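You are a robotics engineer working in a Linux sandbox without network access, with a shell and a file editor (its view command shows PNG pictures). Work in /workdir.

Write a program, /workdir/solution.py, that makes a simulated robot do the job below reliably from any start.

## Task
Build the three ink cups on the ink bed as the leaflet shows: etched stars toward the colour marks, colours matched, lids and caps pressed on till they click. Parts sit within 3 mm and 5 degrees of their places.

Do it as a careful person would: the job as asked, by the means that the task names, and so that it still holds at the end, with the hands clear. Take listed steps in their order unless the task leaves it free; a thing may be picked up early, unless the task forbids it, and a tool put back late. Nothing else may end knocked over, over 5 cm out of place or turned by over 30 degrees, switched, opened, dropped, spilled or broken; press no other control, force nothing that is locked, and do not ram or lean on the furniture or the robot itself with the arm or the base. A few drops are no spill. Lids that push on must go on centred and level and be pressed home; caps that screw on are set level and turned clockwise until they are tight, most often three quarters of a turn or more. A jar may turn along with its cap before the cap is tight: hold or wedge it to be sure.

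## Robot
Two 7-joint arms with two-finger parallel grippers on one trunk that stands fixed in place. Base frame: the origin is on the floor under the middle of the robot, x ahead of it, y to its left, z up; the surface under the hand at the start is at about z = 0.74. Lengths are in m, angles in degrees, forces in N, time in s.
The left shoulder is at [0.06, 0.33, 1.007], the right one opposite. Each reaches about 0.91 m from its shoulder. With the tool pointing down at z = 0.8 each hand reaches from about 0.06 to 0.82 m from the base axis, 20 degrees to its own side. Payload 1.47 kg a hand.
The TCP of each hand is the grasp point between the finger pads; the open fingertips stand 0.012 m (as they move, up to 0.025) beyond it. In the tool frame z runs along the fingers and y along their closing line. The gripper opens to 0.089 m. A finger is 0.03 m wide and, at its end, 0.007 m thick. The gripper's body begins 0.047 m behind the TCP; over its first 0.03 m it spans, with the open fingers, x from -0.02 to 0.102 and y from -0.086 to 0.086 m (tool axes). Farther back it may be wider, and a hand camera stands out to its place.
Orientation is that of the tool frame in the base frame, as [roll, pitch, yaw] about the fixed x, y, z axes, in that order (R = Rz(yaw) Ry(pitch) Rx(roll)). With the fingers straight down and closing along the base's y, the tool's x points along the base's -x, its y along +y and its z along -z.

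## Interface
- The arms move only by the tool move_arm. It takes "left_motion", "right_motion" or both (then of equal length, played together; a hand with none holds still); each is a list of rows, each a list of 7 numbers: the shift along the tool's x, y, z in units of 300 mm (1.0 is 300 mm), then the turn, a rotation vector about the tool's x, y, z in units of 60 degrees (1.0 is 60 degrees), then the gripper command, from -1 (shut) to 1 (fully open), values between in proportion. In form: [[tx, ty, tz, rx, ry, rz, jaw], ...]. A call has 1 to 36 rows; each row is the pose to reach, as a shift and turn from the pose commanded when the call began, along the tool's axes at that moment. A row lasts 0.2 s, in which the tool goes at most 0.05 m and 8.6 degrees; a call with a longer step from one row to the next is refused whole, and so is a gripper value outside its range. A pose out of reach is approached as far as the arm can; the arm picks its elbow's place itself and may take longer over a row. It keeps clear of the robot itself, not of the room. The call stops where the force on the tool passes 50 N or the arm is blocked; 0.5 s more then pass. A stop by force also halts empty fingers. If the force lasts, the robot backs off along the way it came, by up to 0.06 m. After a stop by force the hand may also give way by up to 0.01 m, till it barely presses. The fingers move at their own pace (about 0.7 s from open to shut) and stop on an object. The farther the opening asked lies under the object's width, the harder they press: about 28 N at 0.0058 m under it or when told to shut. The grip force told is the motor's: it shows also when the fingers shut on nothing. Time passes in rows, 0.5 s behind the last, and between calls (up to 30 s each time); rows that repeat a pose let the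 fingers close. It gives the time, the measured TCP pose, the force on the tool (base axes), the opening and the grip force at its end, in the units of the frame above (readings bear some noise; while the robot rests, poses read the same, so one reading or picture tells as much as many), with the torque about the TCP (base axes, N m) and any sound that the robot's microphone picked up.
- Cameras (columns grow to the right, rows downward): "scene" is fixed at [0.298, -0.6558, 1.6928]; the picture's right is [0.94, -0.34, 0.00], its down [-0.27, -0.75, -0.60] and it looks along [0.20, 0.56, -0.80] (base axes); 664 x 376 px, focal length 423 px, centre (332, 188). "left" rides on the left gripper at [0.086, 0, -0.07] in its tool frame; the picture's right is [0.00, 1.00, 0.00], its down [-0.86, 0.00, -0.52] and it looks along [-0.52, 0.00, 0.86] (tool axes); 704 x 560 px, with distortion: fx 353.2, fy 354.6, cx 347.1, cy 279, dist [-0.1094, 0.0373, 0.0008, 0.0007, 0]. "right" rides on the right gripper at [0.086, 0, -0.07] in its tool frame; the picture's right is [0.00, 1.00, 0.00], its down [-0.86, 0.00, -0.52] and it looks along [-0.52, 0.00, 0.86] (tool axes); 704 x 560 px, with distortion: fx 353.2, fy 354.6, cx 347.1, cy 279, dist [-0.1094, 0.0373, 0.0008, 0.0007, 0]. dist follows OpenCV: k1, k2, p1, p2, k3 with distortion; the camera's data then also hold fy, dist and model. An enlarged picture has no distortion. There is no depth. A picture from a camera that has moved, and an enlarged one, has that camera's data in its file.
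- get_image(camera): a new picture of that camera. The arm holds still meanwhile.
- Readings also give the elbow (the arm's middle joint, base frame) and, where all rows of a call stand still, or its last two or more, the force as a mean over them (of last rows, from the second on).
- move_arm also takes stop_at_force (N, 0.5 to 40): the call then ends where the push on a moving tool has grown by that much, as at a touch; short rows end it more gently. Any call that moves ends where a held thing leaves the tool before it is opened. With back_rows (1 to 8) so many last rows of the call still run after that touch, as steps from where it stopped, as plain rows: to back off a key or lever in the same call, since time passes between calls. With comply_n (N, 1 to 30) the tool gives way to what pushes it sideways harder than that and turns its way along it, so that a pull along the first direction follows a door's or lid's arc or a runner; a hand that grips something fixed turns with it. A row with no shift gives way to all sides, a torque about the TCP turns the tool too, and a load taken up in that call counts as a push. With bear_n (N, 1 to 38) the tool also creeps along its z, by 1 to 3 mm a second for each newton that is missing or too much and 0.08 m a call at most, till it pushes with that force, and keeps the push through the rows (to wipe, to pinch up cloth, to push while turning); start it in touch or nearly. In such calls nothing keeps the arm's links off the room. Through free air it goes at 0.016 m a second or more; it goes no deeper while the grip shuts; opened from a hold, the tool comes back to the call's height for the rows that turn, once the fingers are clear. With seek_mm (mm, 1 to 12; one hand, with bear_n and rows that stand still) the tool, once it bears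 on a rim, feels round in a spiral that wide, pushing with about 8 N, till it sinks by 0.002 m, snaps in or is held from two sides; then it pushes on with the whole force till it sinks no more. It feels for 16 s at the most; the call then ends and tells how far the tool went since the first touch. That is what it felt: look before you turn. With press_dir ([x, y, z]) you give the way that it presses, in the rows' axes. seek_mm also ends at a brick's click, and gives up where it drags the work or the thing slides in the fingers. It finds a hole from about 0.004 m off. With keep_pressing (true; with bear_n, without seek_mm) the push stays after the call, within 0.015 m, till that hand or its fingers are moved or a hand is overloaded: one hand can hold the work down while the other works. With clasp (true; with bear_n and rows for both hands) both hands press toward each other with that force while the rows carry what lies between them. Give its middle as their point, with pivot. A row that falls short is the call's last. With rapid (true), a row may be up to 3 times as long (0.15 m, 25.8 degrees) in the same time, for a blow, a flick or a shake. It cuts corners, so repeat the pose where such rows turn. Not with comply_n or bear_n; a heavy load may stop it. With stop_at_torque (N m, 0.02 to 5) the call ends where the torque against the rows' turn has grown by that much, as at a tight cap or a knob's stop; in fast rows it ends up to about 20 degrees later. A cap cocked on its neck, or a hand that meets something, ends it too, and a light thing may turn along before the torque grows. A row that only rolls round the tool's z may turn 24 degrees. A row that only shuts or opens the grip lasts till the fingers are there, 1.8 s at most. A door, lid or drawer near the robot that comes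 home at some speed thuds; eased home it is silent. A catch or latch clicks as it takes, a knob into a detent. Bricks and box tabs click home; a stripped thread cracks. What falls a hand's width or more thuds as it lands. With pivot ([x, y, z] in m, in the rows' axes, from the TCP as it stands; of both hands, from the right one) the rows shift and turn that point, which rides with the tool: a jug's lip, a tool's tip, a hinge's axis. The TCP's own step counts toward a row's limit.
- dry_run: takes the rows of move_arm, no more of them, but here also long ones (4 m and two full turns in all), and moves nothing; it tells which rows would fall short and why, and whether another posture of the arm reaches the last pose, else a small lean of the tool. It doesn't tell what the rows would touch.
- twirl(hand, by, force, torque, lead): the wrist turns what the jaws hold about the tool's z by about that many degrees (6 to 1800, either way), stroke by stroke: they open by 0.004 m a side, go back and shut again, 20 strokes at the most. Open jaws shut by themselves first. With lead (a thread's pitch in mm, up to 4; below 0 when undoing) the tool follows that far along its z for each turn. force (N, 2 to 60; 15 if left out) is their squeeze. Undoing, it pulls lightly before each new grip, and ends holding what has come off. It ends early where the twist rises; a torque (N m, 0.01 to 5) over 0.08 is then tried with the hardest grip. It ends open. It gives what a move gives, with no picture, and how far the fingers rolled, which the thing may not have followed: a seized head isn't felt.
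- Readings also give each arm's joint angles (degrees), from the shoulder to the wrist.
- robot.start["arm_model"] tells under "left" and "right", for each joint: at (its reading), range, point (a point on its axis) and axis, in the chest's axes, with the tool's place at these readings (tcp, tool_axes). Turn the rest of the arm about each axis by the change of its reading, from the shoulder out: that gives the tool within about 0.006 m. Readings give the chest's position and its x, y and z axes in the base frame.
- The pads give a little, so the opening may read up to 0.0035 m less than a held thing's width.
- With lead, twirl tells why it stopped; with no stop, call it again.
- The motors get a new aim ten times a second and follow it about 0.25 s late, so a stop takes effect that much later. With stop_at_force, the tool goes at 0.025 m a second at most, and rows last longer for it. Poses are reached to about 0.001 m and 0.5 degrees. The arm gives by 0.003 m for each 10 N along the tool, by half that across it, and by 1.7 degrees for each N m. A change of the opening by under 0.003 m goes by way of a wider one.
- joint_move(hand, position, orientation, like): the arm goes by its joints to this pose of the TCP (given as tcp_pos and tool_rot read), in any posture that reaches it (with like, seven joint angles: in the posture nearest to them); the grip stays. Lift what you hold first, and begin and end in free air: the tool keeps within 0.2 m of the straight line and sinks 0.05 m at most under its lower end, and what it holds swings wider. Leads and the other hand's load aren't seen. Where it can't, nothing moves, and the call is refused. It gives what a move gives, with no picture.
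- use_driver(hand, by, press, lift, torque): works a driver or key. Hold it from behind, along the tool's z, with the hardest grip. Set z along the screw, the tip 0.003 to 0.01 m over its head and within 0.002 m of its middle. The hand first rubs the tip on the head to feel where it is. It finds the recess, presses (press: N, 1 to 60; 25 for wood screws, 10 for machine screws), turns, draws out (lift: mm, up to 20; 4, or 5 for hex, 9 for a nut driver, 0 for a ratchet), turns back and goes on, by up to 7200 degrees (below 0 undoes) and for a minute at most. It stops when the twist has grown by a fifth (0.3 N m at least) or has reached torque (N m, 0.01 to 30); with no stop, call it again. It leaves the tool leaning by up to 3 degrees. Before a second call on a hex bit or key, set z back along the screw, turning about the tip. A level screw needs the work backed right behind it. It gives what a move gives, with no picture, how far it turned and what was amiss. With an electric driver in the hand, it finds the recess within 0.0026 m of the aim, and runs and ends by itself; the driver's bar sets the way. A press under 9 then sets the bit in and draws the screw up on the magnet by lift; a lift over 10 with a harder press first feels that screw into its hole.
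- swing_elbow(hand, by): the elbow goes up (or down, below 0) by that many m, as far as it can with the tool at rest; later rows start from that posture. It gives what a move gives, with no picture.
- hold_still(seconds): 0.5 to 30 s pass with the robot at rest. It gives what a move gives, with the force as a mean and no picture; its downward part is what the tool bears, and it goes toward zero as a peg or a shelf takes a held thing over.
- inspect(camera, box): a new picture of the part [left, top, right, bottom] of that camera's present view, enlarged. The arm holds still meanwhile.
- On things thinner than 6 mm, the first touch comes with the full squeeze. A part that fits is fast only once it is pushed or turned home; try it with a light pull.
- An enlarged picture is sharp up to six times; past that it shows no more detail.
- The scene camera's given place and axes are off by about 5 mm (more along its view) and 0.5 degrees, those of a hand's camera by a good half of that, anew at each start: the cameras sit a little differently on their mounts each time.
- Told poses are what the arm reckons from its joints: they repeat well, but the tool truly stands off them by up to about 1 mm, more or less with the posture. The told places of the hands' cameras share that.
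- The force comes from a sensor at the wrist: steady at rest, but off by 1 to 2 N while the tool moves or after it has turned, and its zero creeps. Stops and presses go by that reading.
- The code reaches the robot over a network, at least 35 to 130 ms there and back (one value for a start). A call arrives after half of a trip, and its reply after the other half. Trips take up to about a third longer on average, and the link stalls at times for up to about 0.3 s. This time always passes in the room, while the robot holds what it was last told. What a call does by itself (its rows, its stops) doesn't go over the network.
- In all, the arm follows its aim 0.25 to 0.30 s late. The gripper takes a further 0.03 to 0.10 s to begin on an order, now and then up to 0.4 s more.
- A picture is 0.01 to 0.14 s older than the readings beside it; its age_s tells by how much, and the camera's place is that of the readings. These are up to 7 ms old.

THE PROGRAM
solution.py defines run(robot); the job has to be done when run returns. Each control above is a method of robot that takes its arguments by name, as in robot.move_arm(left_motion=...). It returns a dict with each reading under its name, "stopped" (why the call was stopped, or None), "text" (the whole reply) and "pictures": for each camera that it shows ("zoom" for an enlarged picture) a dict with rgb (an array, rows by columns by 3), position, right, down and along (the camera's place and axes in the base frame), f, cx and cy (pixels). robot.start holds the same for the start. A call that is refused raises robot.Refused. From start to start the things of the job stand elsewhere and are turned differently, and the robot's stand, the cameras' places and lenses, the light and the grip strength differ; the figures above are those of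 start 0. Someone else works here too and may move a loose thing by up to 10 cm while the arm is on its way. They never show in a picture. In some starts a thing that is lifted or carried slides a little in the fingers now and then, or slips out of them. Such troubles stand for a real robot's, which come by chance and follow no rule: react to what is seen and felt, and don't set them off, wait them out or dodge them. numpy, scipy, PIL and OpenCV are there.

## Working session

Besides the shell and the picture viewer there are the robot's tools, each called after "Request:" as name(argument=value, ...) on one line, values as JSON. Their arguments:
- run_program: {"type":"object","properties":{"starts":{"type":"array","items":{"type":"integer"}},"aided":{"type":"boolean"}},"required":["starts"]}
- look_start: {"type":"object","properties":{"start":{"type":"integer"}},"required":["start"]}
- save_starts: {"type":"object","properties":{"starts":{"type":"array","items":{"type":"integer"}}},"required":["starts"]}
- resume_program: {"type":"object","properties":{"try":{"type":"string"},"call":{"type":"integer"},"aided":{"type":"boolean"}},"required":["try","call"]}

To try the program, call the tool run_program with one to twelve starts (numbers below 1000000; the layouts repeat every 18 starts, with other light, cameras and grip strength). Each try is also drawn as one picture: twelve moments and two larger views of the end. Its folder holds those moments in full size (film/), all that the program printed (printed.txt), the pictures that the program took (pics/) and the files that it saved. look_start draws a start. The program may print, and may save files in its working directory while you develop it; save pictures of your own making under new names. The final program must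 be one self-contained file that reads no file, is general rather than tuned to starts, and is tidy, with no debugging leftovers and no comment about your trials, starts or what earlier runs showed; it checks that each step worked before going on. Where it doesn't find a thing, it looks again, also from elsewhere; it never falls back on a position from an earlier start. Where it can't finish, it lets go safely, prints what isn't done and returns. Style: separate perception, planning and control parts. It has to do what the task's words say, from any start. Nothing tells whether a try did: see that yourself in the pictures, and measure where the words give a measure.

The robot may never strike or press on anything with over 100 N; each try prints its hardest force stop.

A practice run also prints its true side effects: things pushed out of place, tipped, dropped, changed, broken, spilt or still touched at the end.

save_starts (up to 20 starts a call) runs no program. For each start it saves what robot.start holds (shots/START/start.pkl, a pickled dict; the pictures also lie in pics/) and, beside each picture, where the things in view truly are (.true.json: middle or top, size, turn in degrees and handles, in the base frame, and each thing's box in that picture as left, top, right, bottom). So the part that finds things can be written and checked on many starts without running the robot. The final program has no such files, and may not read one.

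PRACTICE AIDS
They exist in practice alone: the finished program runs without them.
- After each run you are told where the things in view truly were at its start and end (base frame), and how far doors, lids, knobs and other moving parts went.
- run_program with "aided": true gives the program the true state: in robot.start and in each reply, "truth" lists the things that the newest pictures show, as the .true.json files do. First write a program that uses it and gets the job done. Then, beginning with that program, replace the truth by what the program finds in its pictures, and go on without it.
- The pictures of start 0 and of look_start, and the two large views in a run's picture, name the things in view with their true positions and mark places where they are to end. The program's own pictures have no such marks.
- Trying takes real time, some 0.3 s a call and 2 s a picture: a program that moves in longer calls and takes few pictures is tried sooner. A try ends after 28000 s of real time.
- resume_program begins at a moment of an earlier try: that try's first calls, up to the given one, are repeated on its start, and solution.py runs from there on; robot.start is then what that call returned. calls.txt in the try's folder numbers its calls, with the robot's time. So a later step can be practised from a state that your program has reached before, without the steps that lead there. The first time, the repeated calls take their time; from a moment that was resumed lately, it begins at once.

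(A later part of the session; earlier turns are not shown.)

```bash
cd /workdir; cat src/b_perception.py
```

```text
# ============================================================================
# Perception
# ============================================================================

CLEAR = 0.38    # the share of its edges that must show for a thing to count as seen


@lru_cache(maxsize=4)
def undistortion(lens, size, margin):
    f, fy, cx, cy, *dist = lens
    real = np.array([[f, 0, cx], [0, fy, cy], [0, 0, 1]])
    ideal = np.array([[f, 0, cx + margin], [0, f, cy + margin], [0, 0, 1]])
    return cv2.initUndistortRectifyMap(real, np.array(dist), None, ideal,
                                       (size[1] + 2 * margin, size[0] + 2 * margin), cv2.CV_32FC1)


def camera_pose(picture):
    axes = np.array([picture['right'], picture['down'], picture['along']], float).T
    return pose_of(1000 * np.array(picture['position']), Rotation.from_matrix(axes).as_matrix())


def edge_field(image):
    """Edge directions as doubled angles, with lengths near 1 at clear edges."""
    dx, dy = cv2.Sobel(image, -1, 1, 0, scale=1 / 8), cv2.Sobel(image, -1, 0, 1, scale=1 / 8)
    total = np.ones((1, 3), np.float32)
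    xx, yy, xy = (cv2.transform(term, total) for term in (dx * dx, dy * dy, dx * dy))
    weight = xx + yy + (2.0 + 0.008 * cv2.transform(image, total)) ** 2
    return np.dstack([(xx - yy) / weight, 2 * xy / weight])


def doubled(normals):
    return np.c_[normals[:, 0] ** 2 - normals[:, 1] ** 2, 2 * normals[:, 0] * normals[:, 1]]


def sampled(image, pixels, interpolation=cv2.INTER_LINEAR):
    pixels = pixels.astype(np.float32)
    return cv2.remap(image, pixels[..., 0], pixels[..., 1], interpolation)


class Eye:
    """What is known about one hand's camera."""

    def __init__(self, mount):
        self.told_mount = mount         # its pose in the tool's frame, as the robot tells it
        self.mount = mount              # and as it was found to be
        self.offset = np.zeros(3)       # how far the hand stands off its told places, in the base frame
        self.shift = np.zeros(3)        # and further in its own frame
        self.tint = np.zeros(2)         # the chroma that the table has in it
        self.brightness = 100.0         # and the table's brightness

    def adjust(self, pictures):
        """Finds its place on the hand and its colour cast from pictures of the table, taken with open fingers."""
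        steady = Sight(dict(pictures[0], rgb=np.median([picture['rgb'] for picture in pictures], 0)), self)
        fingers = Thing(FINGERTIPS, steady.tool)
        traces = [Trace(steady, fingers)]
        right, down, along = steady.camera[:3, :3].T
        slide(fingers, traces, np.vstack([grid(7, 0.55, right, down) + along * depth for depth in range(-14, 15)]))
        refine(fingers, traces, steady.tool, (3, 3, 3, 0.001, 0.001, 0.001), (0.6, 0.4, 0.3))
        if fingers.score > 0.5:
            self.mount = inverse(fingers.pose) @ steady.camera
        table = np.median(steady.image[steady.clear > 0], 0)
        self.tint, self.brightness = chroma_of(table), table.mean()


class Sight:
    """One picture of a hand's camera, freed of distortion and, at a given opening, of the fingers."""

    def __init__(self, picture, eye, opening=None):
        self.eye, self.told_tool = eye, camera_pose(picture) @ inverse(eye.told_mount)
        self.correction = np.eye(4)     # for the arm's error in this very posture
        self.f, self.centre = float(picture['f']), np.array([picture['cx'], picture['cy']]) - 0.5
        image = np.asarray(picture['rgb'], np.float32)
        self.clear = np.ones(image.shape[:2], np.uint8)
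        if picture.get('dist') is not None:
            margin = 24
            maps = undistortion((self.f, picture['fy'], *self.centre, *picture['dist']), image.shape[:2], margin)
            image = cv2.remap(image, *maps, cv2.INTER_CUBIC)
            self.clear = cv2.remap(self.clear, *maps, cv2.INTER_NEAREST)
            self.centre = self.centre + margin
        self.image = cv2.GaussianBlur(np.maximum(image, 0), (0, 0), 0.7)
        for piece in [] if opening is None else finger_pieces(opening) + [PALM.corners()]:
            cv2.fillConvexPoly(self.clear, self.hull(carried(self.tool, piece)), 0)
        self.clear = cv2.erode(self.clear, np.ones((9, 9), np.uint8), borderValue=0)
        self.field = edge_field(self.image) * self.clear[..., None]

    @property
    def tool(self):
        return self.correction @ pose_of(self.eye.offset) @ self.told_tool @ pose_of(self.eye.shift)

    @property
    def camera(self):
        return self.tool @ self.eye.mount

    def project(self, points):
        """The points' pixels, and how many mm a pixel spans at each."""
        local = carried(inverse(self.camera), points)
        depth = np.maximum(local[..., 2:], 1.0)
        return self.centre + self.f * local[..., :2] / depth, depth[..., 0] / self.f

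    def hull(self, points):
        return cv2.convexHull(np.clip(self.project(points)[0], -2e4, 2e4).astype(np.int32))

    def shows(self, points, others=()):
        """Which points lie in the picture, hidden neither by the hand nor by these things."""
        seen = sampled(self.clear, self.project(points)[0][None], cv2.INTER_NEAREST)[0] > 0
        rays = self.camera[:3, 3] - points
        rays /= np.linalg.norm(rays, axis=1, keepdims=True)
        for other in others:
            size = np.hypot(other.shape.radius, other.shape.height / 2)
            near = np.flatnonzero(seen & (np.linalg.norm(np.cross(other.middle - points, rays), axis=1) < size))
            gone = np.full(len(near), 0.8)
            for stride in np.linspace(0.8, 1.8, 30):
                if not len(near):
                    break
                distance = other.distance(points[near] + rays[near] * gone[:, None])
                seen[near] = distance > -0.15
                going = seen[near] & (gone < 400)
                near, gone = near[going], (gone + distance + stride)[going]
        return seen

    def chroma(self, points):
        """Median chroma, against the table's, and brightness at the points."""
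        rgb = np.median(sampled(self.image, self.project(points)[0][None])[0], 0)
        return chroma_of(rgb) - self.eye.tint, rgb.mean()

    def from_above(self, z, corner, size, cell):
        """The picture laid on a level plane: columns run along x, rows along y."""
        plane = np.array([[cell, 0, corner[0]], [0, cell, corner[1]], [0, 0, z], [0, 0, 1]])
        lens = np.array([[self.f, 0, self.centre[0]], [0, self.f, self.centre[1]], [0, 0, 1]])
        warp = lens @ inverse(self.camera)[:3] @ plane
        image = cv2.warpPerspective(self.image, warp, size, flags=cv2.INTER_LINEAR | cv2.WARP_INVERSE_MAP)
        clear = cv2.warpPerspective(self.clear, warp, size, flags=cv2.INTER_NEAREST | cv2.WARP_INVERSE_MAP)
        ahead = warp[2, 0] * np.arange(size[0]) + warp[2, 1] * np.arange(size[1])[:, None] + warp[2, 2] > 20
        return image, clear * ahead


def chroma_of(rgb):
    logs = np.log(np.asarray(rgb) + 8.0)
    return logs[..., ::2] - logs[..., 1:2]


HUES = {'red': (1.0, -0.03), 'yellow': (0.3, -0.95), 'blue': (-0.48, 0.88)}


def colour_name(chroma):
    name = max(HUES, key=lambda hue: chroma @ HUES[hue])
    return name if chroma @ HUES[name] > (0.2 if name == 'blue' else 0.45) else None


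class Trace:
    """The edges of a thing that one picture should show."""

    def __init__(self, sight, thing, others=()):
        self.sight = sight
        edges = thing.shape.edges_from(carried(inverse(thing.pose), sight.camera[:3, 3]))
        hiding = [other for other in others if other is not thing] + [thing]
        self.edges = edges[sight.shows(carried(thing.pose, edges[:, :3]), hiding)]

    def lay(self, pose):
        """The edges' points, pixels, normals in the picture and mm per pixel."""
        points = carried(pose, self.edges[:, :3])
        pixels, scale = self.sight.project(points)
        along = self.sight.project(points + 0.1 * self.edges[:, 3:] @ pose[:3, :3].T)[0] - pixels
        along /= np.linalg.norm(along, axis=1, keepdims=True) + 1e-9
        return points, pixels, along[:, ::-1] * [-1, 1], scale

    def overlap(self, pose, shifts):
        """For each shift of the thing, how well the picture's edges lie on its own."""
        points, _, normals, _ = self.lay(pose)
        camera = self.sight.camera
        points, shifts = carried(inverse(camera), points).astype(np.float32), shifts @ camera[:3, :3]
        x, y, depth = (points[:, k] + shifts[:, k, None].astype(np.float32) for k in range(3))
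        scale, (column, row) = self.sight.f / np.maximum(depth, 1), self.sight.centre.tolist()
        found = cv2.remap(self.sight.field, column + x * scale, row + y * scale, cv2.INTER_LINEAR)
        return found.reshape(len(shifts), -1) @ doubled(normals).ravel().astype(np.float32)

    def match(self, pose, reach):
        """For each edge point the nearest clear edge: its offset in mm, and its strength."""
        points, pixels, normals, scale = self.lay(pose)
        spread = np.maximum(reach / scale, 0.9)[:, None]
        offsets = np.arange(-np.ceil(2 * spread.max()) - 1, np.ceil(2 * spread.max()) + 1.1, 0.5)
        across = pixels[:, None] + normals[:, None] * offsets[:, None]
        along = (normals[:, ::-1] * [1, -1])[:, None]
        profile = sum(sampled(self.sight.image, across + k * along, cv2.INTER_CUBIC) for k in (-1.5, 0, 1.5)) / 3
        slope = np.linalg.norm(profile[:, 2:] - profile[:, :-2], axis=2)
        before, peak, after = slope[:, :-2], slope[:, 1:-1], slope[:, 2:]
        offsets = offsets[2:-2] + 0.25 * (before - after) / np.minimum(before - 2 * peak + after, -1e-6)
        aligned = np.einsum('nsk,nk->ns', sampled(self.sight.field, across[:, 2:-2]), doubled(normals))
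        strength = np.maximum(aligned, 0) * ((peak >= before) & (peak > after))
        best = np.arange(len(points)), (strength * np.sqrt(peak) * np.exp(-0.5 * (offsets / spread) ** 2)).argmax(1)
        offset = np.where(strength[best] > 0, offsets[best], 0)
        return points, normals, offset * scale, strength[best] / (1 + (offset / spread[:, 0]) ** 4)

    def evidence(self, pose, frame, reach):
        """Normal equations for the twist, in a frame, that lays the edges on the picture's."""
        points, normals, offset, weight = self.match(pose, reach)
        camera = self.sight.camera
        local = carried(inverse(camera), points)
        pull = np.c_[normals, -(normals * local[:, :2]).sum(1) / local[:, 2]] @ camera[:3, :3].T @ frame[:3, :3]
        rows = np.c_[pull, np.radians(np.cross(carried(inverse(frame), points), pull))]
        return rows.T @ (rows * weight[:, None]), rows.T @ (offset * weight), weight.sum()


def traces_of(thing, sights, others=(), share=0.2):
    """The thing's traces in those pictures that should show such a share of its edges."""
    traces = [Trace(sight, thing, others) for sight in sights]
    return [trace for trace in traces if len(trace.edges) >= share * len(thing.shape.edges)]


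def slide(thing, traces, shifts, turns=(np.eye(4),), reluctance=2.0):
    """Moves a thing by that one of the turns and shifts which suits the pictures best; small ones win ties."""
    scores = np.array([sum(trace.overlap(turn @ thing.pose, shifts) for trace in traces) for turn in turns])
    lengths = np.linalg.norm(shifts, axis=1)
    angles = np.linalg.norm([twist_of(turn)[3:] for turn in turns], axis=1, keepdims=True)
    scores -= reluctance * (lengths / lengths.max() + angles / max(angles.max(), 1))
    turn, shift = np.unravel_index(scores.argmax(), scores.shape)
    thing.pose = pose_of(shifts[shift]) @ turns[turn] @ thing.pose


def refine(thing, traces, frame, freedom, reaches=(1.5, 1.0, 0.6, 0.4, 0.4)):
    """Fits a thing's pose to the pictures; freedom is its spread of shift and turn in the frame."""
    start, twist, stiffness = thing.pose, np.zeros(6), np.diag(1 / np.square(freedom))
    for reach in reaches:
        weights, pull, support = map(sum, zip(*(trace.evidence(thing.pose, frame, reach) for trace in traces)))
        twist = twist + np.linalg.solve(weights + stiffness, pull - stiffness @ twist)
        thing.pose = nudge(twist, frame) @ start
    thing.score = support / sum(len(trace.edges) for trace in traces)


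def grid(span, step, first=(1, 0, 0), second=(0, 1, 0)):
    steps = np.arange(-int(span / step), int(span / step) + 1) * step
    return np.array([a * np.asarray(first) + b * np.asarray(second) for a in steps for b in steps])


def locate(thing, sights, others=(), span=5.0, swing=4.0, share=0.2, rise=0.01):
    """Fits an upright thing near its present pose; tells whether it was in view at all."""
    traces = traces_of(thing, sights, others, share)
    if not traces:
        return False
    frame = pose_of(thing.pose[:3, 3])
    yaws = [0] if thing.shape.is_round else np.linspace(-swing, swing, 2 * int(swing * thing.shape.radius / 120) + 3)
    slide(thing, traces, grid(span, max(1.0, span / 10)), [nudge(np.r_[0, 0, 0, 0, 0, yaw], frame) for yaw in yaws])
    refine(thing, traces, frame, (10, 10, rise, 0.001, 0.001, 0.001 if thing.shape.is_round else 10))
    return True


def settle(thing, sights, others=(), tilts=()):
    """Fits a thing's height and tilt too, trying these tilts first; tells whether it was in view at all."""
    traces = traces_of(thing, sights, others)
    frame = thing.pose @ pose_of(thing.shape.level * UP)
    if traces and tilts:
        axes = circle(1, 0, count=12)[:, :3]
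        turns = [nudge(np.r_[0, 0, 0, tilt * axis], frame) for tilt in tilts for axis in axes] + [np.eye(4)]
        slide(thing, traces, np.vstack([grid(2.6, 1.3) + z * UP for z in np.arange(-4.5, 5, 1.5)]), turns)
        return settle(thing, sights, others)
    if traces:
        refine(thing, traces, frame, (5, 5, 3, 5, 5, 0.001 if thing.shape.is_round else 5))
    return bool(traces)


def find_fallen(thing, sights, levels, others):
    """The thing as it lies, perhaps askew, near its present pose on or between levels; None if it is not there."""
    shape, options = thing.shape, []
    yaws = [0] if shape.is_round else np.linspace(-18, 18, 2 * int(shape.radius / 8) + 1)
    for z in levels:
        option = Thing(shape, upright(*thing.pose[:2, 3], z, yaw_of(thing.pose)))
        turns = [nudge(yaw * np.r_[0, 0, 0, UP], option.pose) for yaw in yaws]
        traces = traces_of(option, sights)
        if traces:
            slide(option, traces, grid(60 if shape.is_round else 36, 1.2), turns)
        if traces and settle(option, sights, others, (3, 7, 12, 18)) and settle(option, sights, others, (2, 4)):
            if all(gap(option.pose, other.pose) > shape.radius / 2 for other in others if other.shape is shape):
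                options.append(option)
    return max((option for option in options if option.score > CLEAR + 0.1), key=lambda o: o.score, default=None)


def skin_tone(thing, sights, points=None):
    """A thing's chroma and its brightness against the picture's, or None where it is not in view."""
    points = carried(thing.pose, thing.shape.skin if points is None else points)
    tones = []
    for sight in sights:
        seen = sight.shows(points)
        if seen.mean() > 0.4:
            chroma, brightness = sight.chroma(points[seen])
            tones.append(np.r_[chroma, brightness / sight.eye.brightness])
    return np.median(tones, 0) if tones else None


def looks_right(thing, sights):
    """Whether a thing's colour suits its kind; notes that colour."""
    tone = skin_tone(thing, sights)
    if tone is None or thing.shape is BED:
        return tone is not None
    thing.colour = colour_name(tone[:2])
    darkest, brightest = {CAP: (0, 1.0), RING: (1.15, 9), LEAFLET: (1.15, 9)}.get(thing.shape, (0, 9))
    return (thing.colour is not None) == (thing.shape in COLOURED) and darkest < tone[2] < brightest


def mark_colours(bed, sights):
    tones = [skin_tone(bed, sights, mark_points(station)) for station in STATIONS]
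    return [None if tone is None else colour_name(tone[:2]) for tone in tones]


class Mosaic:
    """Pictures laid together on level planes; columns run along x, rows along y."""
    VIEW = 420

    def __init__(self, sights, cell):
        places = np.array([sight.camera[:2, 3] for sight in sights])
        self.sights, self.cell, self.corner = sights, cell, places.min(0) - self.VIEW
        self.size = ((np.ptp(places, axis=0) + 2 * self.VIEW) / cell // 6 * 6).astype(int)

    def mean(self, z, feature, depth):
        """The mean over the pictures of what feature(image, eye) gives on the plane at z."""
        total = np.zeros((*self.size[::-1], depth), np.float32)
        count = np.zeros((*self.size[::-1], 1), np.float32)
        for sight in self.sights:
            low, high = (np.clip((sight.camera[:2, 3] + way - self.corner) / self.cell, 0, self.size).astype(int)
                         for way in (-self.VIEW, self.VIEW))
            image, clear = sight.from_above(z, self.corner + low * self.cell, tuple(high - low), self.cell)
            window = np.s_[low[1]:high[1], low[0]:high[0]]
            total[window] += feature(image, sight.eye) * clear[..., None]
            count[window] += clear[..., None]
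        return total / np.maximum(count, 1)


def table_coloured(image, eye):
    brightness = image.mean(2, keepdims=True) / eye.brightness
    tinge = np.linalg.norm(chroma_of(image) - eye.tint, axis=2, keepdims=True)
    return (tinge < 0.16) & (brightness > 0.5) & (brightness < 1.7)


def find_table(sights, z):
    mosaic = Mosaic(sights, 4.0)
    bare = (mosaic.mean(z, table_coloured, 1)[..., 0] > 0.5).astype(np.uint8)
    bare = cv2.morphologyEx(bare, cv2.MORPH_OPEN, np.ones((9, 9), np.uint8))
    largest = max(cv2.findContours(bare, cv2.RETR_EXTERNAL, cv2.CHAIN_APPROX_SIMPLE)[0], key=cv2.contourArea)
    outline = cv2.convexHull(cv2.approxPolyDP(cv2.convexHull(largest), 1.5, True))[:, 0]
    return Table(z, mosaic.corner + outline * mosaic.cell)


def guesses(shape, sights, z, count, table=None):
    """Poses at which the shape's outline, standing at the height z, may show."""
    mosaic, shrink = Mosaic(sights, 1.25), 1 if shape.is_round else 2 if shape is PLATE else 3
    edges = cv2.resize(mosaic.mean(z + shape.level, lambda image, eye: edge_field(image), 2), None,
                       fx=1 / shrink, fy=1 / shrink, interpolation=cv2.INTER_AREA)
    cell = mosaic.cell * shrink
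    layers, half = cv2.split(edges), int(shape.radius / cell) + 2
    yaws = [0] if shape.is_round else np.arange(-90, 90, 7.5 if shape is PLATE else 2.5)
    best, best_yaw = np.full(edges.shape[:2], -1, np.float32), np.zeros(edges.shape[:2])
    for yaw in yaws:
        points, tangents = (part @ turned(yaw * UP).T for part in np.split(shape.outline, 2, 1))
        column, row = np.rint(points[:, :2] / cell + half).astype(int).T
        kernel = np.zeros((2 * half + 1, 2 * half + 1, 2), np.float32)
        np.add.at(kernel, (row, column), -doubled(tangents) / len(points))
        score = sum(cv2.filter2D(layer, -1, kernel[..., k], borderType=cv2.BORDER_CONSTANT)
                    for k, layer in enumerate(layers))
        best_yaw[score > best] = yaw
        best = np.maximum(best, score)
    poses = []
    while len(poses) < count and best.max() > 0.15:
        row, column = np.unravel_index(best.argmax(), best.shape)
        place = mosaic.corner + np.array([column, row]) * cell + (cell - mosaic.cell) / 2
        if table is None or table.margin(place) > 15:
            poses.append(upright(*place, z, best_yaw[row, column]))
        cv2.circle(best, (int(column), int(row)), int(min(shape.radius, 30) / cell), 0, -1)
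    return poses


def candidates(shape, sights, z, count, table=None, others=()):
    """Upright things of one shape that the pictures show, the clearest first."""
    found = []
    for pose in guesses(shape, sights, z, count, table):
        ways = [pose] if shape.is_round or shape is LEAFLET else [pose, pose @ upright(0, 0, 0, 180)]
        span = 3.0 if shape.is_round else 20.0 if shape is LEAFLET else 8.0
        things = [Thing(shape, way) for way in ways]
        things = [thing for thing in things if locate(thing, sights, others, span)]
        if things:
            thing = max(things, key=lambda option: option.score)
            if looks_right(thing, sights):
                found.append(thing)
    return sorted(found, key=lambda thing: -thing.score)


def take_stock(wanted, sights, table, known):
    """Finds up to so many things of each wanted shape on the table, beside the known ones."""
    options = []
    for shape, count in wanted.items():
        alike = sum(thing.shape is shape for thing in known)
        options += candidates(shape, sights, table.z, count + alike + 4, table, known)
    found = []
    for option in sorted(options, key=lambda thing: -thing.score):
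        apart = not any(thing.covers(option) or option.covers(thing) for thing in known + found)
        missing = sum(thing.shape is option.shape for thing in found) < wanted[option.shape]
        if option.score > CLEAR and apart and missing:
            found.append(option)
    return found


def fit_held(thing, sight, span, swing):
    """Fits a thing between the pads, where it can have slid and swung but not moved across."""
    frame = sight.tool @ pose_of((0, 0, 15))
    forward, _, along = frame[:3, :3].T
    turns = [nudge(np.r_[0, 0, 0, 0, angle, 0], frame)
             for angle in np.linspace(-swing, swing, 2 * int(swing * thing.shape.radius / 90) + 5)]
    shifts = grid(span, min(span / 10, 1.0), forward, along)
    traces = traces_of(thing, [sight])
    if traces:
        slide(thing, traces, shifts[np.abs(shifts @ along) < 16], turns, reluctance=12.0)
        traces = traces_of(thing, [sight])
    if traces:
        freedom = 1.0, 0.4, 0.5, 0.3, 1.5, 0.001 if thing.shape.is_round else 0.5
        refine(thing, traces, frame, freedom, (1, 0.6, 0.4, 0.3, 0.3))
    return bool(traces) and thing.score > CLEAR


def twist_change(source, target):
    """The matrix that takes a twist from one frame's axes into another's."""
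    relative = inverse(target) @ source
    turn, lever = relative[:3, :3], np.cross(np.eye(3), relative[:3, 3])
    return np.block([[turn, np.radians(lever @ turn)], [np.zeros((3, 3)), turn]])


def calibrate(bed, sights, reaches=(3, 2, 1.5, 1, 0.7, 0.5, 0.4, 0.4)):
    """Fits the bed's pose and the errors of cameras and arms to pictures of the bed from many sides."""
    eyes = list({sight.eye: None for sight in sights})
    freedom = np.r_[50, 50, 10, 0.01, 0.01, 10, np.tile([1, 1, 1, 0.4, 0.4, 0.4, 0.7, 0.7, 0.7], len(eyes))]
    posture_error = np.diag(np.square([0.25, 0.25, 0.25, 0.05, 0.05, 0.05]))
    start, mounts, state = bed.pose, [eye.mount for eye in eyes], np.zeros(len(freedom))
    for reach in reaches:
        weights, pull = np.diag(1 / freedom ** 2), -state / freedom ** 2
        for trace in traces_of(bed, sights):
            seen = Thing(BED, bed.pose)
            if reach > 1:
                slide(seen, [trace], grid(2 * reach, reach / 4))
            frame = pose_of(bed.pose[:3, 3])
            weight, push, _ = trace.evidence(seen.pose, frame, min(reach, 2.0))
            push = push + weight[:, :3] @ (seen.pose - bed.pose)[:3, 3]
            rows, first = np.eye(6, len(freedom)), 6 + 9 * eyes.index(trace.sight.eye)
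            rows[:, first:first + 6] = -twist_change(trace.sight.tool, frame)
            rows[:3, first + 6:first + 9] = -np.eye(3)
            damping = np.linalg.inv(np.eye(6) + weight @ posture_error)
            weights, pull = weights + rows.T @ damping @ weight @ rows, pull + rows.T @ damping @ push
        state = state + np.linalg.solve(weights, pull)
        bed.pose = nudge(state[:6], pose_of(start[:3, 3])) @ start
        for eye, mount, errors in zip(eyes, mounts, state[6:].reshape(-1, 9)):
            eye.shift, eye.mount, eye.offset = errors[:3], pose_of(axes=turned(errors[3:6])) @ mount, errors[6:]


def find_bed(sights):
    """The bed, tried at table heights ever farther from the usual one."""
    for z in TABLE_HEIGHT + BED_HEIGHT + np.array([0, 8, -8, 16, -16, 24, -24, 32, -32]):
        for bed in candidates(BED, sights, z, 3)[:1]:
            if bed.score > CLEAR:
                return replace(bed, built=True)
    return None


class World:
    """What is known of the table and of the things on it."""

    def __init__(self, bed, sights):
        self.bed, self.table = bed, find_table(sights, bed.pose[2, 3] - BED_HEIGHT)
        self.marks = mark_colours(bed, sights)
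        self.things = [bed]
        self.seated = {(BED, None): bed}        # by shape and station
        self.restock(sights)

    def seat_of(self, step):
        return self.seated[step.base_key].pose @ upright(*step.place)

    def add_to_work(self, part, step):
        part.pose = upright(*part.pose[:2, 3], self.seat_of(step)[2, 3], yaw_of(part.pose))
        part.built, self.seated[step.shape, step.station] = True, part

    def loose(self, shape, colour=None):
        return [thing for thing in self.things if thing.shape is shape and not thing.built and thing.colour == colour]

    def wanting(self):
        """How many things of each shape are not where they were last seen, or were never seen."""
        counts = {shape: count - sum(thing.shape is shape and not thing.lost for thing in self.things)
                  for shape, count in STOCK.items()}
        return {shape: count for shape, count in counts.items() if count > 0}

    def restock(self, sights):
        """Searches pictures for the things that are wanting."""
        present = [thing for thing in self.things if not thing.lost]
        for found in take_stock(self.wanting(), sights, self.table, present):
            lost = [thing for thing in self.loose(found.shape, found.colour) if thing.lost]
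            if lost:
                thing = min(lost, key=lambda option: gap(option.pose, found.pose))
                thing.pose, thing.lost = found.pose, False
            else:
                self.things.append(found)

    def others(self, thing):
        return [other for other in self.things if other is not thing and not other.lost]

    def sighting(self, thing, sights, span=4.0, swing=3.0, load=(), share=0.2):
        """A thing as the pictures show it near its place, with a low score if they do not; None out of view."""
        seen, rise = replace(thing), 0.3 if thing.built else 1.0
        return seen if locate(seen, sights, self.others(thing) + list(load), span, swing, share, rise) else None

    def anchor(self, sight, load=()):
        """Corrects a picture's pose by the bed, which is bolted down, if that shows well in it."""
        seen = replace(self.bed)
        traces = traces_of(seen, [sight], self.others(self.bed) + list(load), 0.12)
        if traces:
            slide(seen, traces, np.vstack([grid(3, 0.75) + z * UP for z in (-1.5, 0, 1.5)]), reluctance=8.0)
            refine(seen, traces, sight.tool, (2, 2, 2, 0.3, 0.3, 0.3))
            if seen.score > 0.55:
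                sight.correction = self.bed.pose @ inverse(seen.pose) @ sight.correction

    def review(self, sights):
        """Notes which loose parts in view are gone from their places, and searches for them."""
        gone = False
        for thing in self.things:
            if not thing.built and thing.shape is not LEAFLET and not thing.lost:
                seen = self.sighting(thing, sights, share=0.5)
                thing.lost = seen is not None and seen.score < CLEAR
                gone |= thing.lost
        if gone:
            self.restock(sights)

    def is_off_table(self, thing):
        return thing.pose[2, 3] > self.table.z + 3 or slant_of(thing.pose) > 3

    def search_levels(self, thing, sights):
        """Searches for a lost thing at all heights at which it may have come to rest."""
        top = max([self.table.z + 8] + [other.pose[2, 3] + other.shape.height + 4 for other in self.others(thing)
                                       if other.plan_distance(thing.middle) < thing.shape.radius + 30
                                       and other.shape is not LEAFLET])
        found = find_fallen(thing, sights, np.arange(self.table.z, top, 3.5), self.others(thing))
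        if found is not None:
            thing.pose, thing.lost = found.pose, False
```

```bash
cd /workdir; cat src/c_planning.py
```

```text
# ============================================================================
# Planning
# ============================================================================

@dataclass(eq=False)
class Step:
    """One step of the leaflet: a part goes on a base, at a place given in the base's frame."""
    shape: Shape
    station: int                # None for the frame, which spans all three
    base: Shape
    place: tuple
    catch: float                # how much too high the part stands when it has missed its seat
    lead: float                 # from how high above its seat it can touch something

    @property
    def base_key(self):
        return self.base, self.station if self.base.is_round else None

    def is_done_by(self, part, seat, leeway):
        """Whether a part sits in the seat; the leeway widens what counts as level and down."""
        offset = twist_of(inverse(seat) @ part.pose)
        if self.shape in CLICKING:
            return part.clicked and np.abs(offset[:3]).max() < 3 * leeway
        square = self.shape.is_round or abs(offset[5]) < 3
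        return square and gap(part.pose, seat) < 3 and offset[2] < 1.4 * leeway and slant_of(part.pose) < 1.8 * leeway

    def __str__(self):
        where = '' if self.station is None else f' of the {("left", "middle", "right")[self.station]} cup'
        return f'the {self.shape.name}{where}'


def leaflet_steps():
    """The leaflet's steps in their order; those of one stage may come in any order."""
    def stage(shape, base, catch, lead, place):
        return [Step(shape, k, base, place(y), catch, lead) for k, y in enumerate(STATIONS)]
    return [stage(PLATE, BED, 4.3, 5, lambda y: (0, y, 0)),
            [Step(FRAME, None, BED, (22.7, 0, 11), 14, 16)],
            stage(RING, FRAME, 3, 4, lambda y: (-2.7, y, -1)),
            stage(BARREL, RING, 7, 8, lambda y: (0, 0, 6)),
            stage(CORE, BARREL, 6.5, 42, lambda y: (0, 0, 2)),
            stage(LID, BARREL, 6, 20, lambda y: (0, 0, 37)),
            stage(CAP, LID, 6.5, 7, lambda y: (0, 0, 24))]


PLAY = 12.0     # how much wider than a thing the fingers open round it


@dataclass(eq=False)
class Grip:
    entry: np.ndarray           # the tool in the thing's frame as the fingers shut
    hold: np.ndarray            # and once the thing has lined up with the pads
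    width: float
    height: float               # of the fingertips over the thing's foot
    cost: float
    sink: float = 0.0           # how much deeper the fingers feel for something to rest on
    spread: float = 3.0         # by how much more than the width the shut fingers may stand open

    @property
    def opening(self):
        return self.width + PLAY

    def is_shut_on_it(self, opening):
        return self.width - min(4.0, self.width / 3) < opening < self.width + self.spread


def pinch(place, width, azimuth, lean, roll=0.0):
    """The tool pose whose pads take an upright line from this point upward."""
    sine = np.sin(np.radians(lean))
    rise = min(2.5, FINGER_HALF_WIDTH * abs(sine))
    forward = rise / sine - np.sign(sine) * FINGER_HALF_WIDTH if sine else 0.0
    axes = attitude(azimuth, lean, roll)
    return pose_of(place + rise * UP - axes @ (forward, 0, fingertip(width)), axes)


def rib_grips():
    """Grips on the frame's rib, right down on its sheet; one that comes in rolled tips the frame over to the pads."""
    grips = []
    for azimuth, lean, roll, y in product((-90, 90), (0, 10, 20, 30, 40), range(-36, 37, 6), range(-60, 61, 20)):
        hold = pinch(np.array([RIB_X, y, 5.0]), RIB_WIDTH, azimuth, lean)
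        entry = nudge(np.r_[0, 0, 0, roll, 0, 0], upright(RIB_X, y, 13, azimuth)) @ hold
        lowest = carried(entry, np.vstack(finger_pieces(RIB_WIDTH + PLAY)[:2]))[:, 2].min()
        deeper = pose_of((0, 0, (2.0 - lowest) / entry[2, 2]))
        cost = (lean / 25) ** 2 + (roll / 15) ** 2 + (y / 35) ** 2
        grips.append(Grip(entry @ deeper, hold @ deeper, RIB_WIDTH, 2.0, cost, sink=3.0, spread=9.0))
    return grips


@lru_cache(maxsize=None)
def grips_of(shape):
    if shape is FRAME:
        return rib_grips()
    width = GRIP_WIDTHS[shape]
    heights = {PLATE: [2.5], RING: [2.5, 5], BARREL: [22], CORE: [39.5, 42.5], LID: [3], CAP: [2.5]}[shape]
    ways = [(0, 0)] if shape.is_round else product((0, 180), (0, -12, 12))
    grips = []
    for (azimuth, x), z, lean in product(ways, heights, (-15, 0, 10, 20, 28, 35, 42, 50, 57)):
        pose = pinch(np.array([x, 0, z]), width, azimuth, lean)
        grips.append(Grip(pose, pose, width, z, (lean / 20) ** 2 + (x / 10) ** 2 + (z - heights[0]) / 10 + (lean < 0)))
    return grips


class Reach:
    """Which tool poses one arm can take."""
    TO_WRIST, WRIST_OFFSET = 247.0, 76.0
    SHORTEST, EASY, LONGEST = 215.0, 615.0, 640.0      # from the shoulder to the wrist's joint
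    TWIST = 170.0                                      # of the azimuth against the arm's heading

    def __init__(self, shoulder):
        self.shoulder = shoulder
        self.parking = np.array([shoulder[0] + 290, shoulder[1] * 1.3, 1000, 0, 10, 0])

    def wrist(self, poses):
        along = poses[..., :3, 2]
        behind = poses[..., :3, 3] - self.TO_WRIST * along
        aside = self.shoulder - behind
        aside = aside - along * (aside * along).sum(-1, keepdims=True)
        return behind + self.WRIST_OFFSET * aside / np.linalg.norm(aside, axis=-1, keepdims=True)

    def stretch(self, poses):
        return np.linalg.norm(self.wrist(poses) - self.shoulder, axis=-1)

    def heading(self, places):
        way = places[..., :3] - self.shoulder
        return np.degrees(np.arctan2(way[..., 1], way[..., 0]))

    def cost(self, poses):
        """How awkward it is to work at these poses and just above them; infinite out of reach."""
        stretch = np.maximum(self.stretch(poses), self.stretch(pose_of(40 * UP) @ poses))
        azimuth = np.degrees(np.arctan2(poses[..., 0, 1], -poses[..., 1, 1]))
        twist = np.abs(wrapped(azimuth - self.heading(poses[..., 3])))
        cost = (np.maximum(stretch - self.EASY, 0) / 18) ** 2 + (np.maximum(300 - stretch, 0) / 70) ** 2
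        possible = (stretch > self.SHORTEST) & (stretch < self.LONGEST) & (twist < self.TWIST)
        return np.where(possible, cost + (twist / 170) ** 2, np.inf)

    def stance(self, pose):
        return stance_of(pose, self.heading(pose[:3, 3]))

    def drawn_in(self, stance):
        """The stance, moved level toward the shoulder as far as it must be."""
        for _ in range(8):
            pose = tool_pose(stance)
            way = (self.shoulder - self.wrist(pose)) * [1, 1, 0]
            excess = self.stretch(pose) - self.LONGEST
            if excess < 0.1:
                break
            stance = shifted(stance, way * excess / np.linalg.norm(way))
        return stance


def lattice(corners, spacing):
    """Balls, as rows of a middle and a radius, that stand for a convex piece."""
    share = np.linspace(0, 1, int(np.ptp(corners, axis=0).max() / spacing) + 2)[:, None, None, None]
    points = (corners[:, None] * share + corners * (1 - share)).reshape(-1, 3)
    points = points[np.unique(np.rint(points / spacing), axis=0, return_index=True)[1]]
    points = np.vstack([points, corners])
    return np.c_[points, np.full(len(points), max(0.0, spacing - 6) / 3)]


@lru_cache(maxsize=None)
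def hand_balls(opening):
    fingers = [lattice(piece, spacing) for piece, spacing in zip(finger_pieces(opening), (4, 4, 6, 6, 9, 9, 10, 10))]
    return np.vstack(fingers + [lattice(block.corners(), 15) for block in HAND_BODY])


def arm_balls(reach, pose, opening, load=None):
    """Balls that stand for the hand, for the forearm and for what the hand holds at this pose."""
    balls = hand_balls(round(opening))
    if load is not None:
        points = carried(load.pose, np.vstack([load.shape.corners, load.shape.edges[:, :3]]))
        balls = np.vstack([balls, np.c_[points, np.zeros(len(points))]])
    wrist = reach.wrist(pose)
    forearm = wrist + np.linspace(0, 0.4, 6)[:, None] * (reach.shoulder - wrist)
    return np.vstack([np.c_[carried(pose, balls[:, :3]), balls[:, 3]], np.c_[forearm, np.full(6, 60.0)]])


def clearances(balls, things, table):
    """The balls' distances from the table and from each thing that is near them."""
    lowest = balls[:, 2] - balls[:, 3]
    gaps = [lowest.min() - table.z]
    for thing in things:
        near = balls[lowest < thing.pose[2, 3] + thing.shape.height + thing.shape.radius * (1 - thing.pose[2, 2]) + 30]
        near = near[np.linalg.norm(near[:, :3] - thing.pose[:3, 3], axis=1) - near[:, 3]
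                    < np.hypot(thing.shape.radius, thing.shape.height) + 30]
        if len(near):
            gaps.append((thing.distance(near[:, :3]) - near[:, 3]).min())
    return np.array(gaps)


SPINS = np.array([upright(0, 0, 0, yaw) for yaw in range(0, 360, 10)])


class Site:
    """The ways in which the hands can take a thing from a pose, or set it down there."""

    def __init__(self, planner, thing, pose, taking=False, fitting=False, coming=(), grips=None):
        self.planner, self.thing, self.pose, self.coming = planner, thing, pose, list(coming)
        self.grips = grips or grips_of(thing.shape)
        tools = np.array([grip.entry if taking else grip.hold for grip in self.grips])
        self.poses = pose @ (SPINS if thing.shape.is_round else SPINS[:1]) @ tools[:, None]
        lean = np.degrees(np.arccos(np.clip(-self.poses[..., 2, 2], -1, 1)))
        self.costs = {hand: reach.cost(self.poses) + fitting * (lean / 18) ** 2
                      for hand, reach in planner.reaches.items()}
        self.bounds = {hand: costs.min(1) for hand, costs in self.costs.items()}
        self.grip_costs = np.array([grip.cost for grip in self.grips])
        self.stands = {}

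    def stand(self, hand, index):
        """The cost and the tool pose of the best way with this hand and grip."""
        if (hand, index) not in self.stands:
            best, costs = (np.inf, None), self.costs[hand][index]
            others = self.planner.obstacles(hand, self.thing) + self.coming
            for spin in np.argsort(costs):
                if costs[spin] >= best[0]:
                    break
                pose = self.poses[index, spin]
                cost = costs[spin] + self.planner.crowding(hand, pose, self.grips[index], others)
                best = (cost, pose) if cost < best[0] else best
            self.stands[hand, index] = best
        return self.stands[hand, index]

    def least_cost(self):
        least = np.inf
        for bound, hand, index in ranked({hand: self.grip_costs + self.bounds[hand] for hand in self.bounds}):
            if bound < least:
                least = min(least, self.grip_costs[index] + self.stand(hand, index)[0])
        return least


def ranked(bounds):
    return sorted((bound, hand, index) for hand in bounds for index, bound in enumerate(bounds[hand]) if bound < np.inf)


@dataclass(eq=False)
class Carry:
    """One hand takes a thing at one tool pose and sets it down at another."""
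    cost: float
    thing: Thing
    hand: str
    grip: Grip
    pick: np.ndarray
    put: np.ndarray
    rest: np.ndarray = None     # the thing's pose on the table, where that is only a stop on the way


class Planner:
    """Chooses hands, grips, stops on the table and routes."""
    STOP_COST = 4.0
    BERTH = 18.0

    def __init__(self, reaches, world):
        self.reaches, self.world = reaches, world
        self.failed = []        # hands and tool poses at which something went wrong

    def obstacles(self, hand, *without):
        parked = [Thing(PARKED_HAND, upright(*reach.parking[:3]))
                  for other, reach in self.reaches.items() if other != hand]
        return [thing for thing in self.world.things if thing not in without] + parked

    def crowding(self, hand, pose, grip, others):
        """The cost of how close the opened hand comes to things; infinite if it would touch one."""
        gaps = clearances(arm_balls(self.reaches[hand], pose, grip.opening), others, self.world.table)
        repeats = sum(other == hand and np.abs(twist_of(inverse(pose) @ old)).max() < 15 for other, old in self.failed)
        return (np.maximum(9 - gaps[1:], 0) ** 2).sum() / 25 + 2.0 * repeats if gaps.min() > 1.0 else np.inf

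    @staticmethod
    def bounds(source, target):
        """For each hand and grip, a cost that a carry between two sites cannot undercut."""
        own = source.grip_costs + gap(source.pose, target.pose) / 600
        return {hand: own + source.bounds[hand] + target.bounds[hand] for hand in source.bounds}

    def carry(self, source, target, limit=np.inf):
        """The cheapest carry between two sites, if one costs less than the limit."""
        best = None
        for cost, hand, index in ranked(self.bounds(source, target)):
            for site in source, target:
                cost += site.stand(hand, index)[0] - site.bounds[hand][index] if cost < limit else 0
            if cost < limit:
                limit, best = cost, Carry(cost, source.thing, hand, source.grips[index],
                                          source.stand(hand, index)[1], target.stand(hand, index)[1])
        return best

    def free_spots(self, thing):
        """Poses on the table at which a thing would lie well apart from all others."""
        shape, table = thing.shape, self.world.table
        places = grid(520, 40) + (560, self.world.bed.pose[1, 3], table.z)
        places = places[(table.margin(places) > 110) & (places[:, 0] > 370) & (places[:, 0] < 770)]
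        outline = np.vstack([shape.outline[::3, :3], shape.skin[::3]]) * [1, 1, 0]
        spots = []
        for yaw in [0] if shape.is_round else range(0, 360, 30):
            points = places[:, None] + outline @ turned(yaw * UP).T
            room = np.min([other.plan_distance(points).min(1) for other in self.world.things if other is not thing], 0)
            spots += [upright(*place, yaw) for place in places[(room > 25) & (table.margin(points).min(1) > 90)]]
        return spots

    def carry_by_stop(self, source, target, limit=np.inf, coming=()):
        """The first of two carries by way of a stop on the table, if they cost less than the limit."""
        stops, best = [], None
        for spot in self.free_spots(source.thing):
            down, up = Site(self, source.thing, spot), Site(self, source.thing, spot, taking=True, coming=coming)
            legs = [min(map(np.min, self.bounds(*leg).values())) for leg in ((source, down), (up, target))]
            stops.append((sum(legs) + self.STOP_COST, down, up))
        for rank, (bound, down, up) in enumerate(sorted(stops, key=lambda stop: stop[0])[:60]):
            if bound >= limit or best and rank > 12:
                break
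            first = self.carry(source, down, limit - self.STOP_COST)
            second = first and self.carry(up, target, limit - self.STOP_COST - first.cost)
            if second:
                limit = first.cost + second.cost + self.STOP_COST
                best, first.rest, first.cost = first, down.pose, limit
        return best

    def plan(self, things, seat):
        """The first carry on the cheapest way by which one of the things gets to a seat."""
        sites = [(Site(self, thing, thing.pose, taking=True), Site(self, thing, seat, fitting=True)) for thing in things]
        best = None
        for source, target in sites:
            best = self.carry(source, target, best.cost if best else np.inf) or best
        for least, source, target in sorted(((source.least_cost(), source, target) for source, target in sites),
                                            key=lambda option: option[0]):
            if least + target.least_cost() + self.STOP_COST + 0.5 < (best.cost if best else np.inf):
                best = self.carry_by_stop(source, target, best.cost if best else np.inf) or best
        return best

    def rescue(self, thing, seat, coming):
        """A carry that takes a thing from where the coming parts would shut it in; None if they will not."""
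        if self.world.bed.plan_distance(thing.pose[:3, 3]) > 160:
            return None
        now, later = (Site(self, thing, thing.pose, taking=True, coming=things) for things in ((), coming))
        if later.least_cost() <= now.least_cost() + self.STOP_COST:
            return None
        return self.carry_by_stop(now, Site(self, thing, seat, fitting=True), coming=coming)

    def way_out(self, hand, thing, grip, place):
        """A carry by which a hand sets what it holds down on the table, as near to a place as may be."""
        sites = [Site(self, thing, spot, grips=[grip]) for spot in self.free_spots(thing)]
        for site in sorted(sites, key=lambda site: site.bounds[hand][0] + gap(site.pose, place) / 150)[:60]:
            cost, pose = site.stand(hand, 0)
            if pose is not None:
                return Carry(cost, thing, hand, grip, None, pose, site.pose)
        return None

    def can_stand(self, hand, stance, opening, thing):
        pose, reach = tool_pose(stance), self.reaches[hand]
        gaps = clearances(arm_balls(reach, pose, opening), self.obstacles(hand, thing), self.world.table)
        return gaps.min() > -0.8 and reach.stretch(pose) < reach.LONGEST + 4

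    def is_clear(self, hand, stance, opening, load=None):
        balls = arm_balls(self.reaches[hand], tool_pose(stance), opening, load)
        return clearances(balls, self.obstacles(hand), self.world.table).min() > self.BERTH

    def lookout(self, hand, stance, opening, load=None):
        """A stance over a working one, from which the hand's camera sees the work past what it holds."""
        azimuth, lean = np.radians(stance[3:5])
        back = 0 if load is None else -60 * np.tan(max(lean, 0)) * np.array([np.cos(azimuth), np.sin(azimuth), 0])
        options = [self.reaches[hand].drawn_in(shifted(stance, back + rise * UP)) for rise in range(85, 200, 15)]
        return next((option for option in options if self.is_clear(hand, option, opening, load)), options[-1])

    def route(self, hand, start, goal, opening, load=None):
        """Stances that lead up from the start, across over everything and down to the goal."""
        reach = self.reaches[hand]
        for extra, inward in product(range(0, 241, 20), (0, 120, 240)):
            ends = [np.r_[stance[:2], max(start[2], goal[2]) + extra, stance[3:]] for stance in (start, goal)]
            if inward:
                middle = np.mean(ends, 0)
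                way = (reach.shoulder - middle[:3]) * [1, 1, 0]
                hub = middle[:3] + way / np.linalg.norm(way) * min(inward, np.linalg.norm(way) - 380)
                ends[1:1] = [np.r_[hub, start[3:]], np.r_[hub, goal[3:]]]
            across = [reach.drawn_in(stance) for stance in between(ends, 40, 8)]
            if all(self.is_clear(hand, stance, opening, load) for stance in across):
                up, down = between([start, ends[0]], 30, 8)[1:-1], between([ends[-1], goal], 30, 8)[1:]
                return [reach.drawn_in(stance) for stance in up + across + down]
        return None


def between(stances, length, angle):
    """The stances, with others between them so that no step is longer than this."""
    path = [stances[0]]
    for start, end in zip(stances, stances[1:]):
        change = end - start
        count = int(np.ceil(max(np.linalg.norm(change[:3]) / length, np.abs(change[3:]).sum() / angle)))
        path += [start + change * (k + 1) / count for k in range(count)]
    return path


def stance_to_hold(load, pose, like):
    """The stance at which a held thing has a pose; a round one may be turned so as to keep the azimuth."""
    stance = stance_of(pose @ inverse(load.pose), like[3])
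    if load.shape.is_round:
        stance = stance_of(pose @ upright(0, 0, 0, like[3] - stance[3]) @ inverse(load.pose), like[3])
    return stance


def approach_to(pick, thing, grip):
    """The stance just over a thing from which the open fingers come down along its sides."""
    across = (thing.pose @ grip.hold)[:3, 1]
    return shifted(pick, (thing.shape.height - grip.height + 12) * (UP - across * across[2]))


def viewpoint(point, azimuth, lean, distance):
    """The stance at which a point lies in the middle of the hand's picture."""
    return np.r_[point - attitude(azimuth, lean) @ (CAMERA_PLACE + distance * CAMERA_ALONG), azimuth, lean, 0]
```

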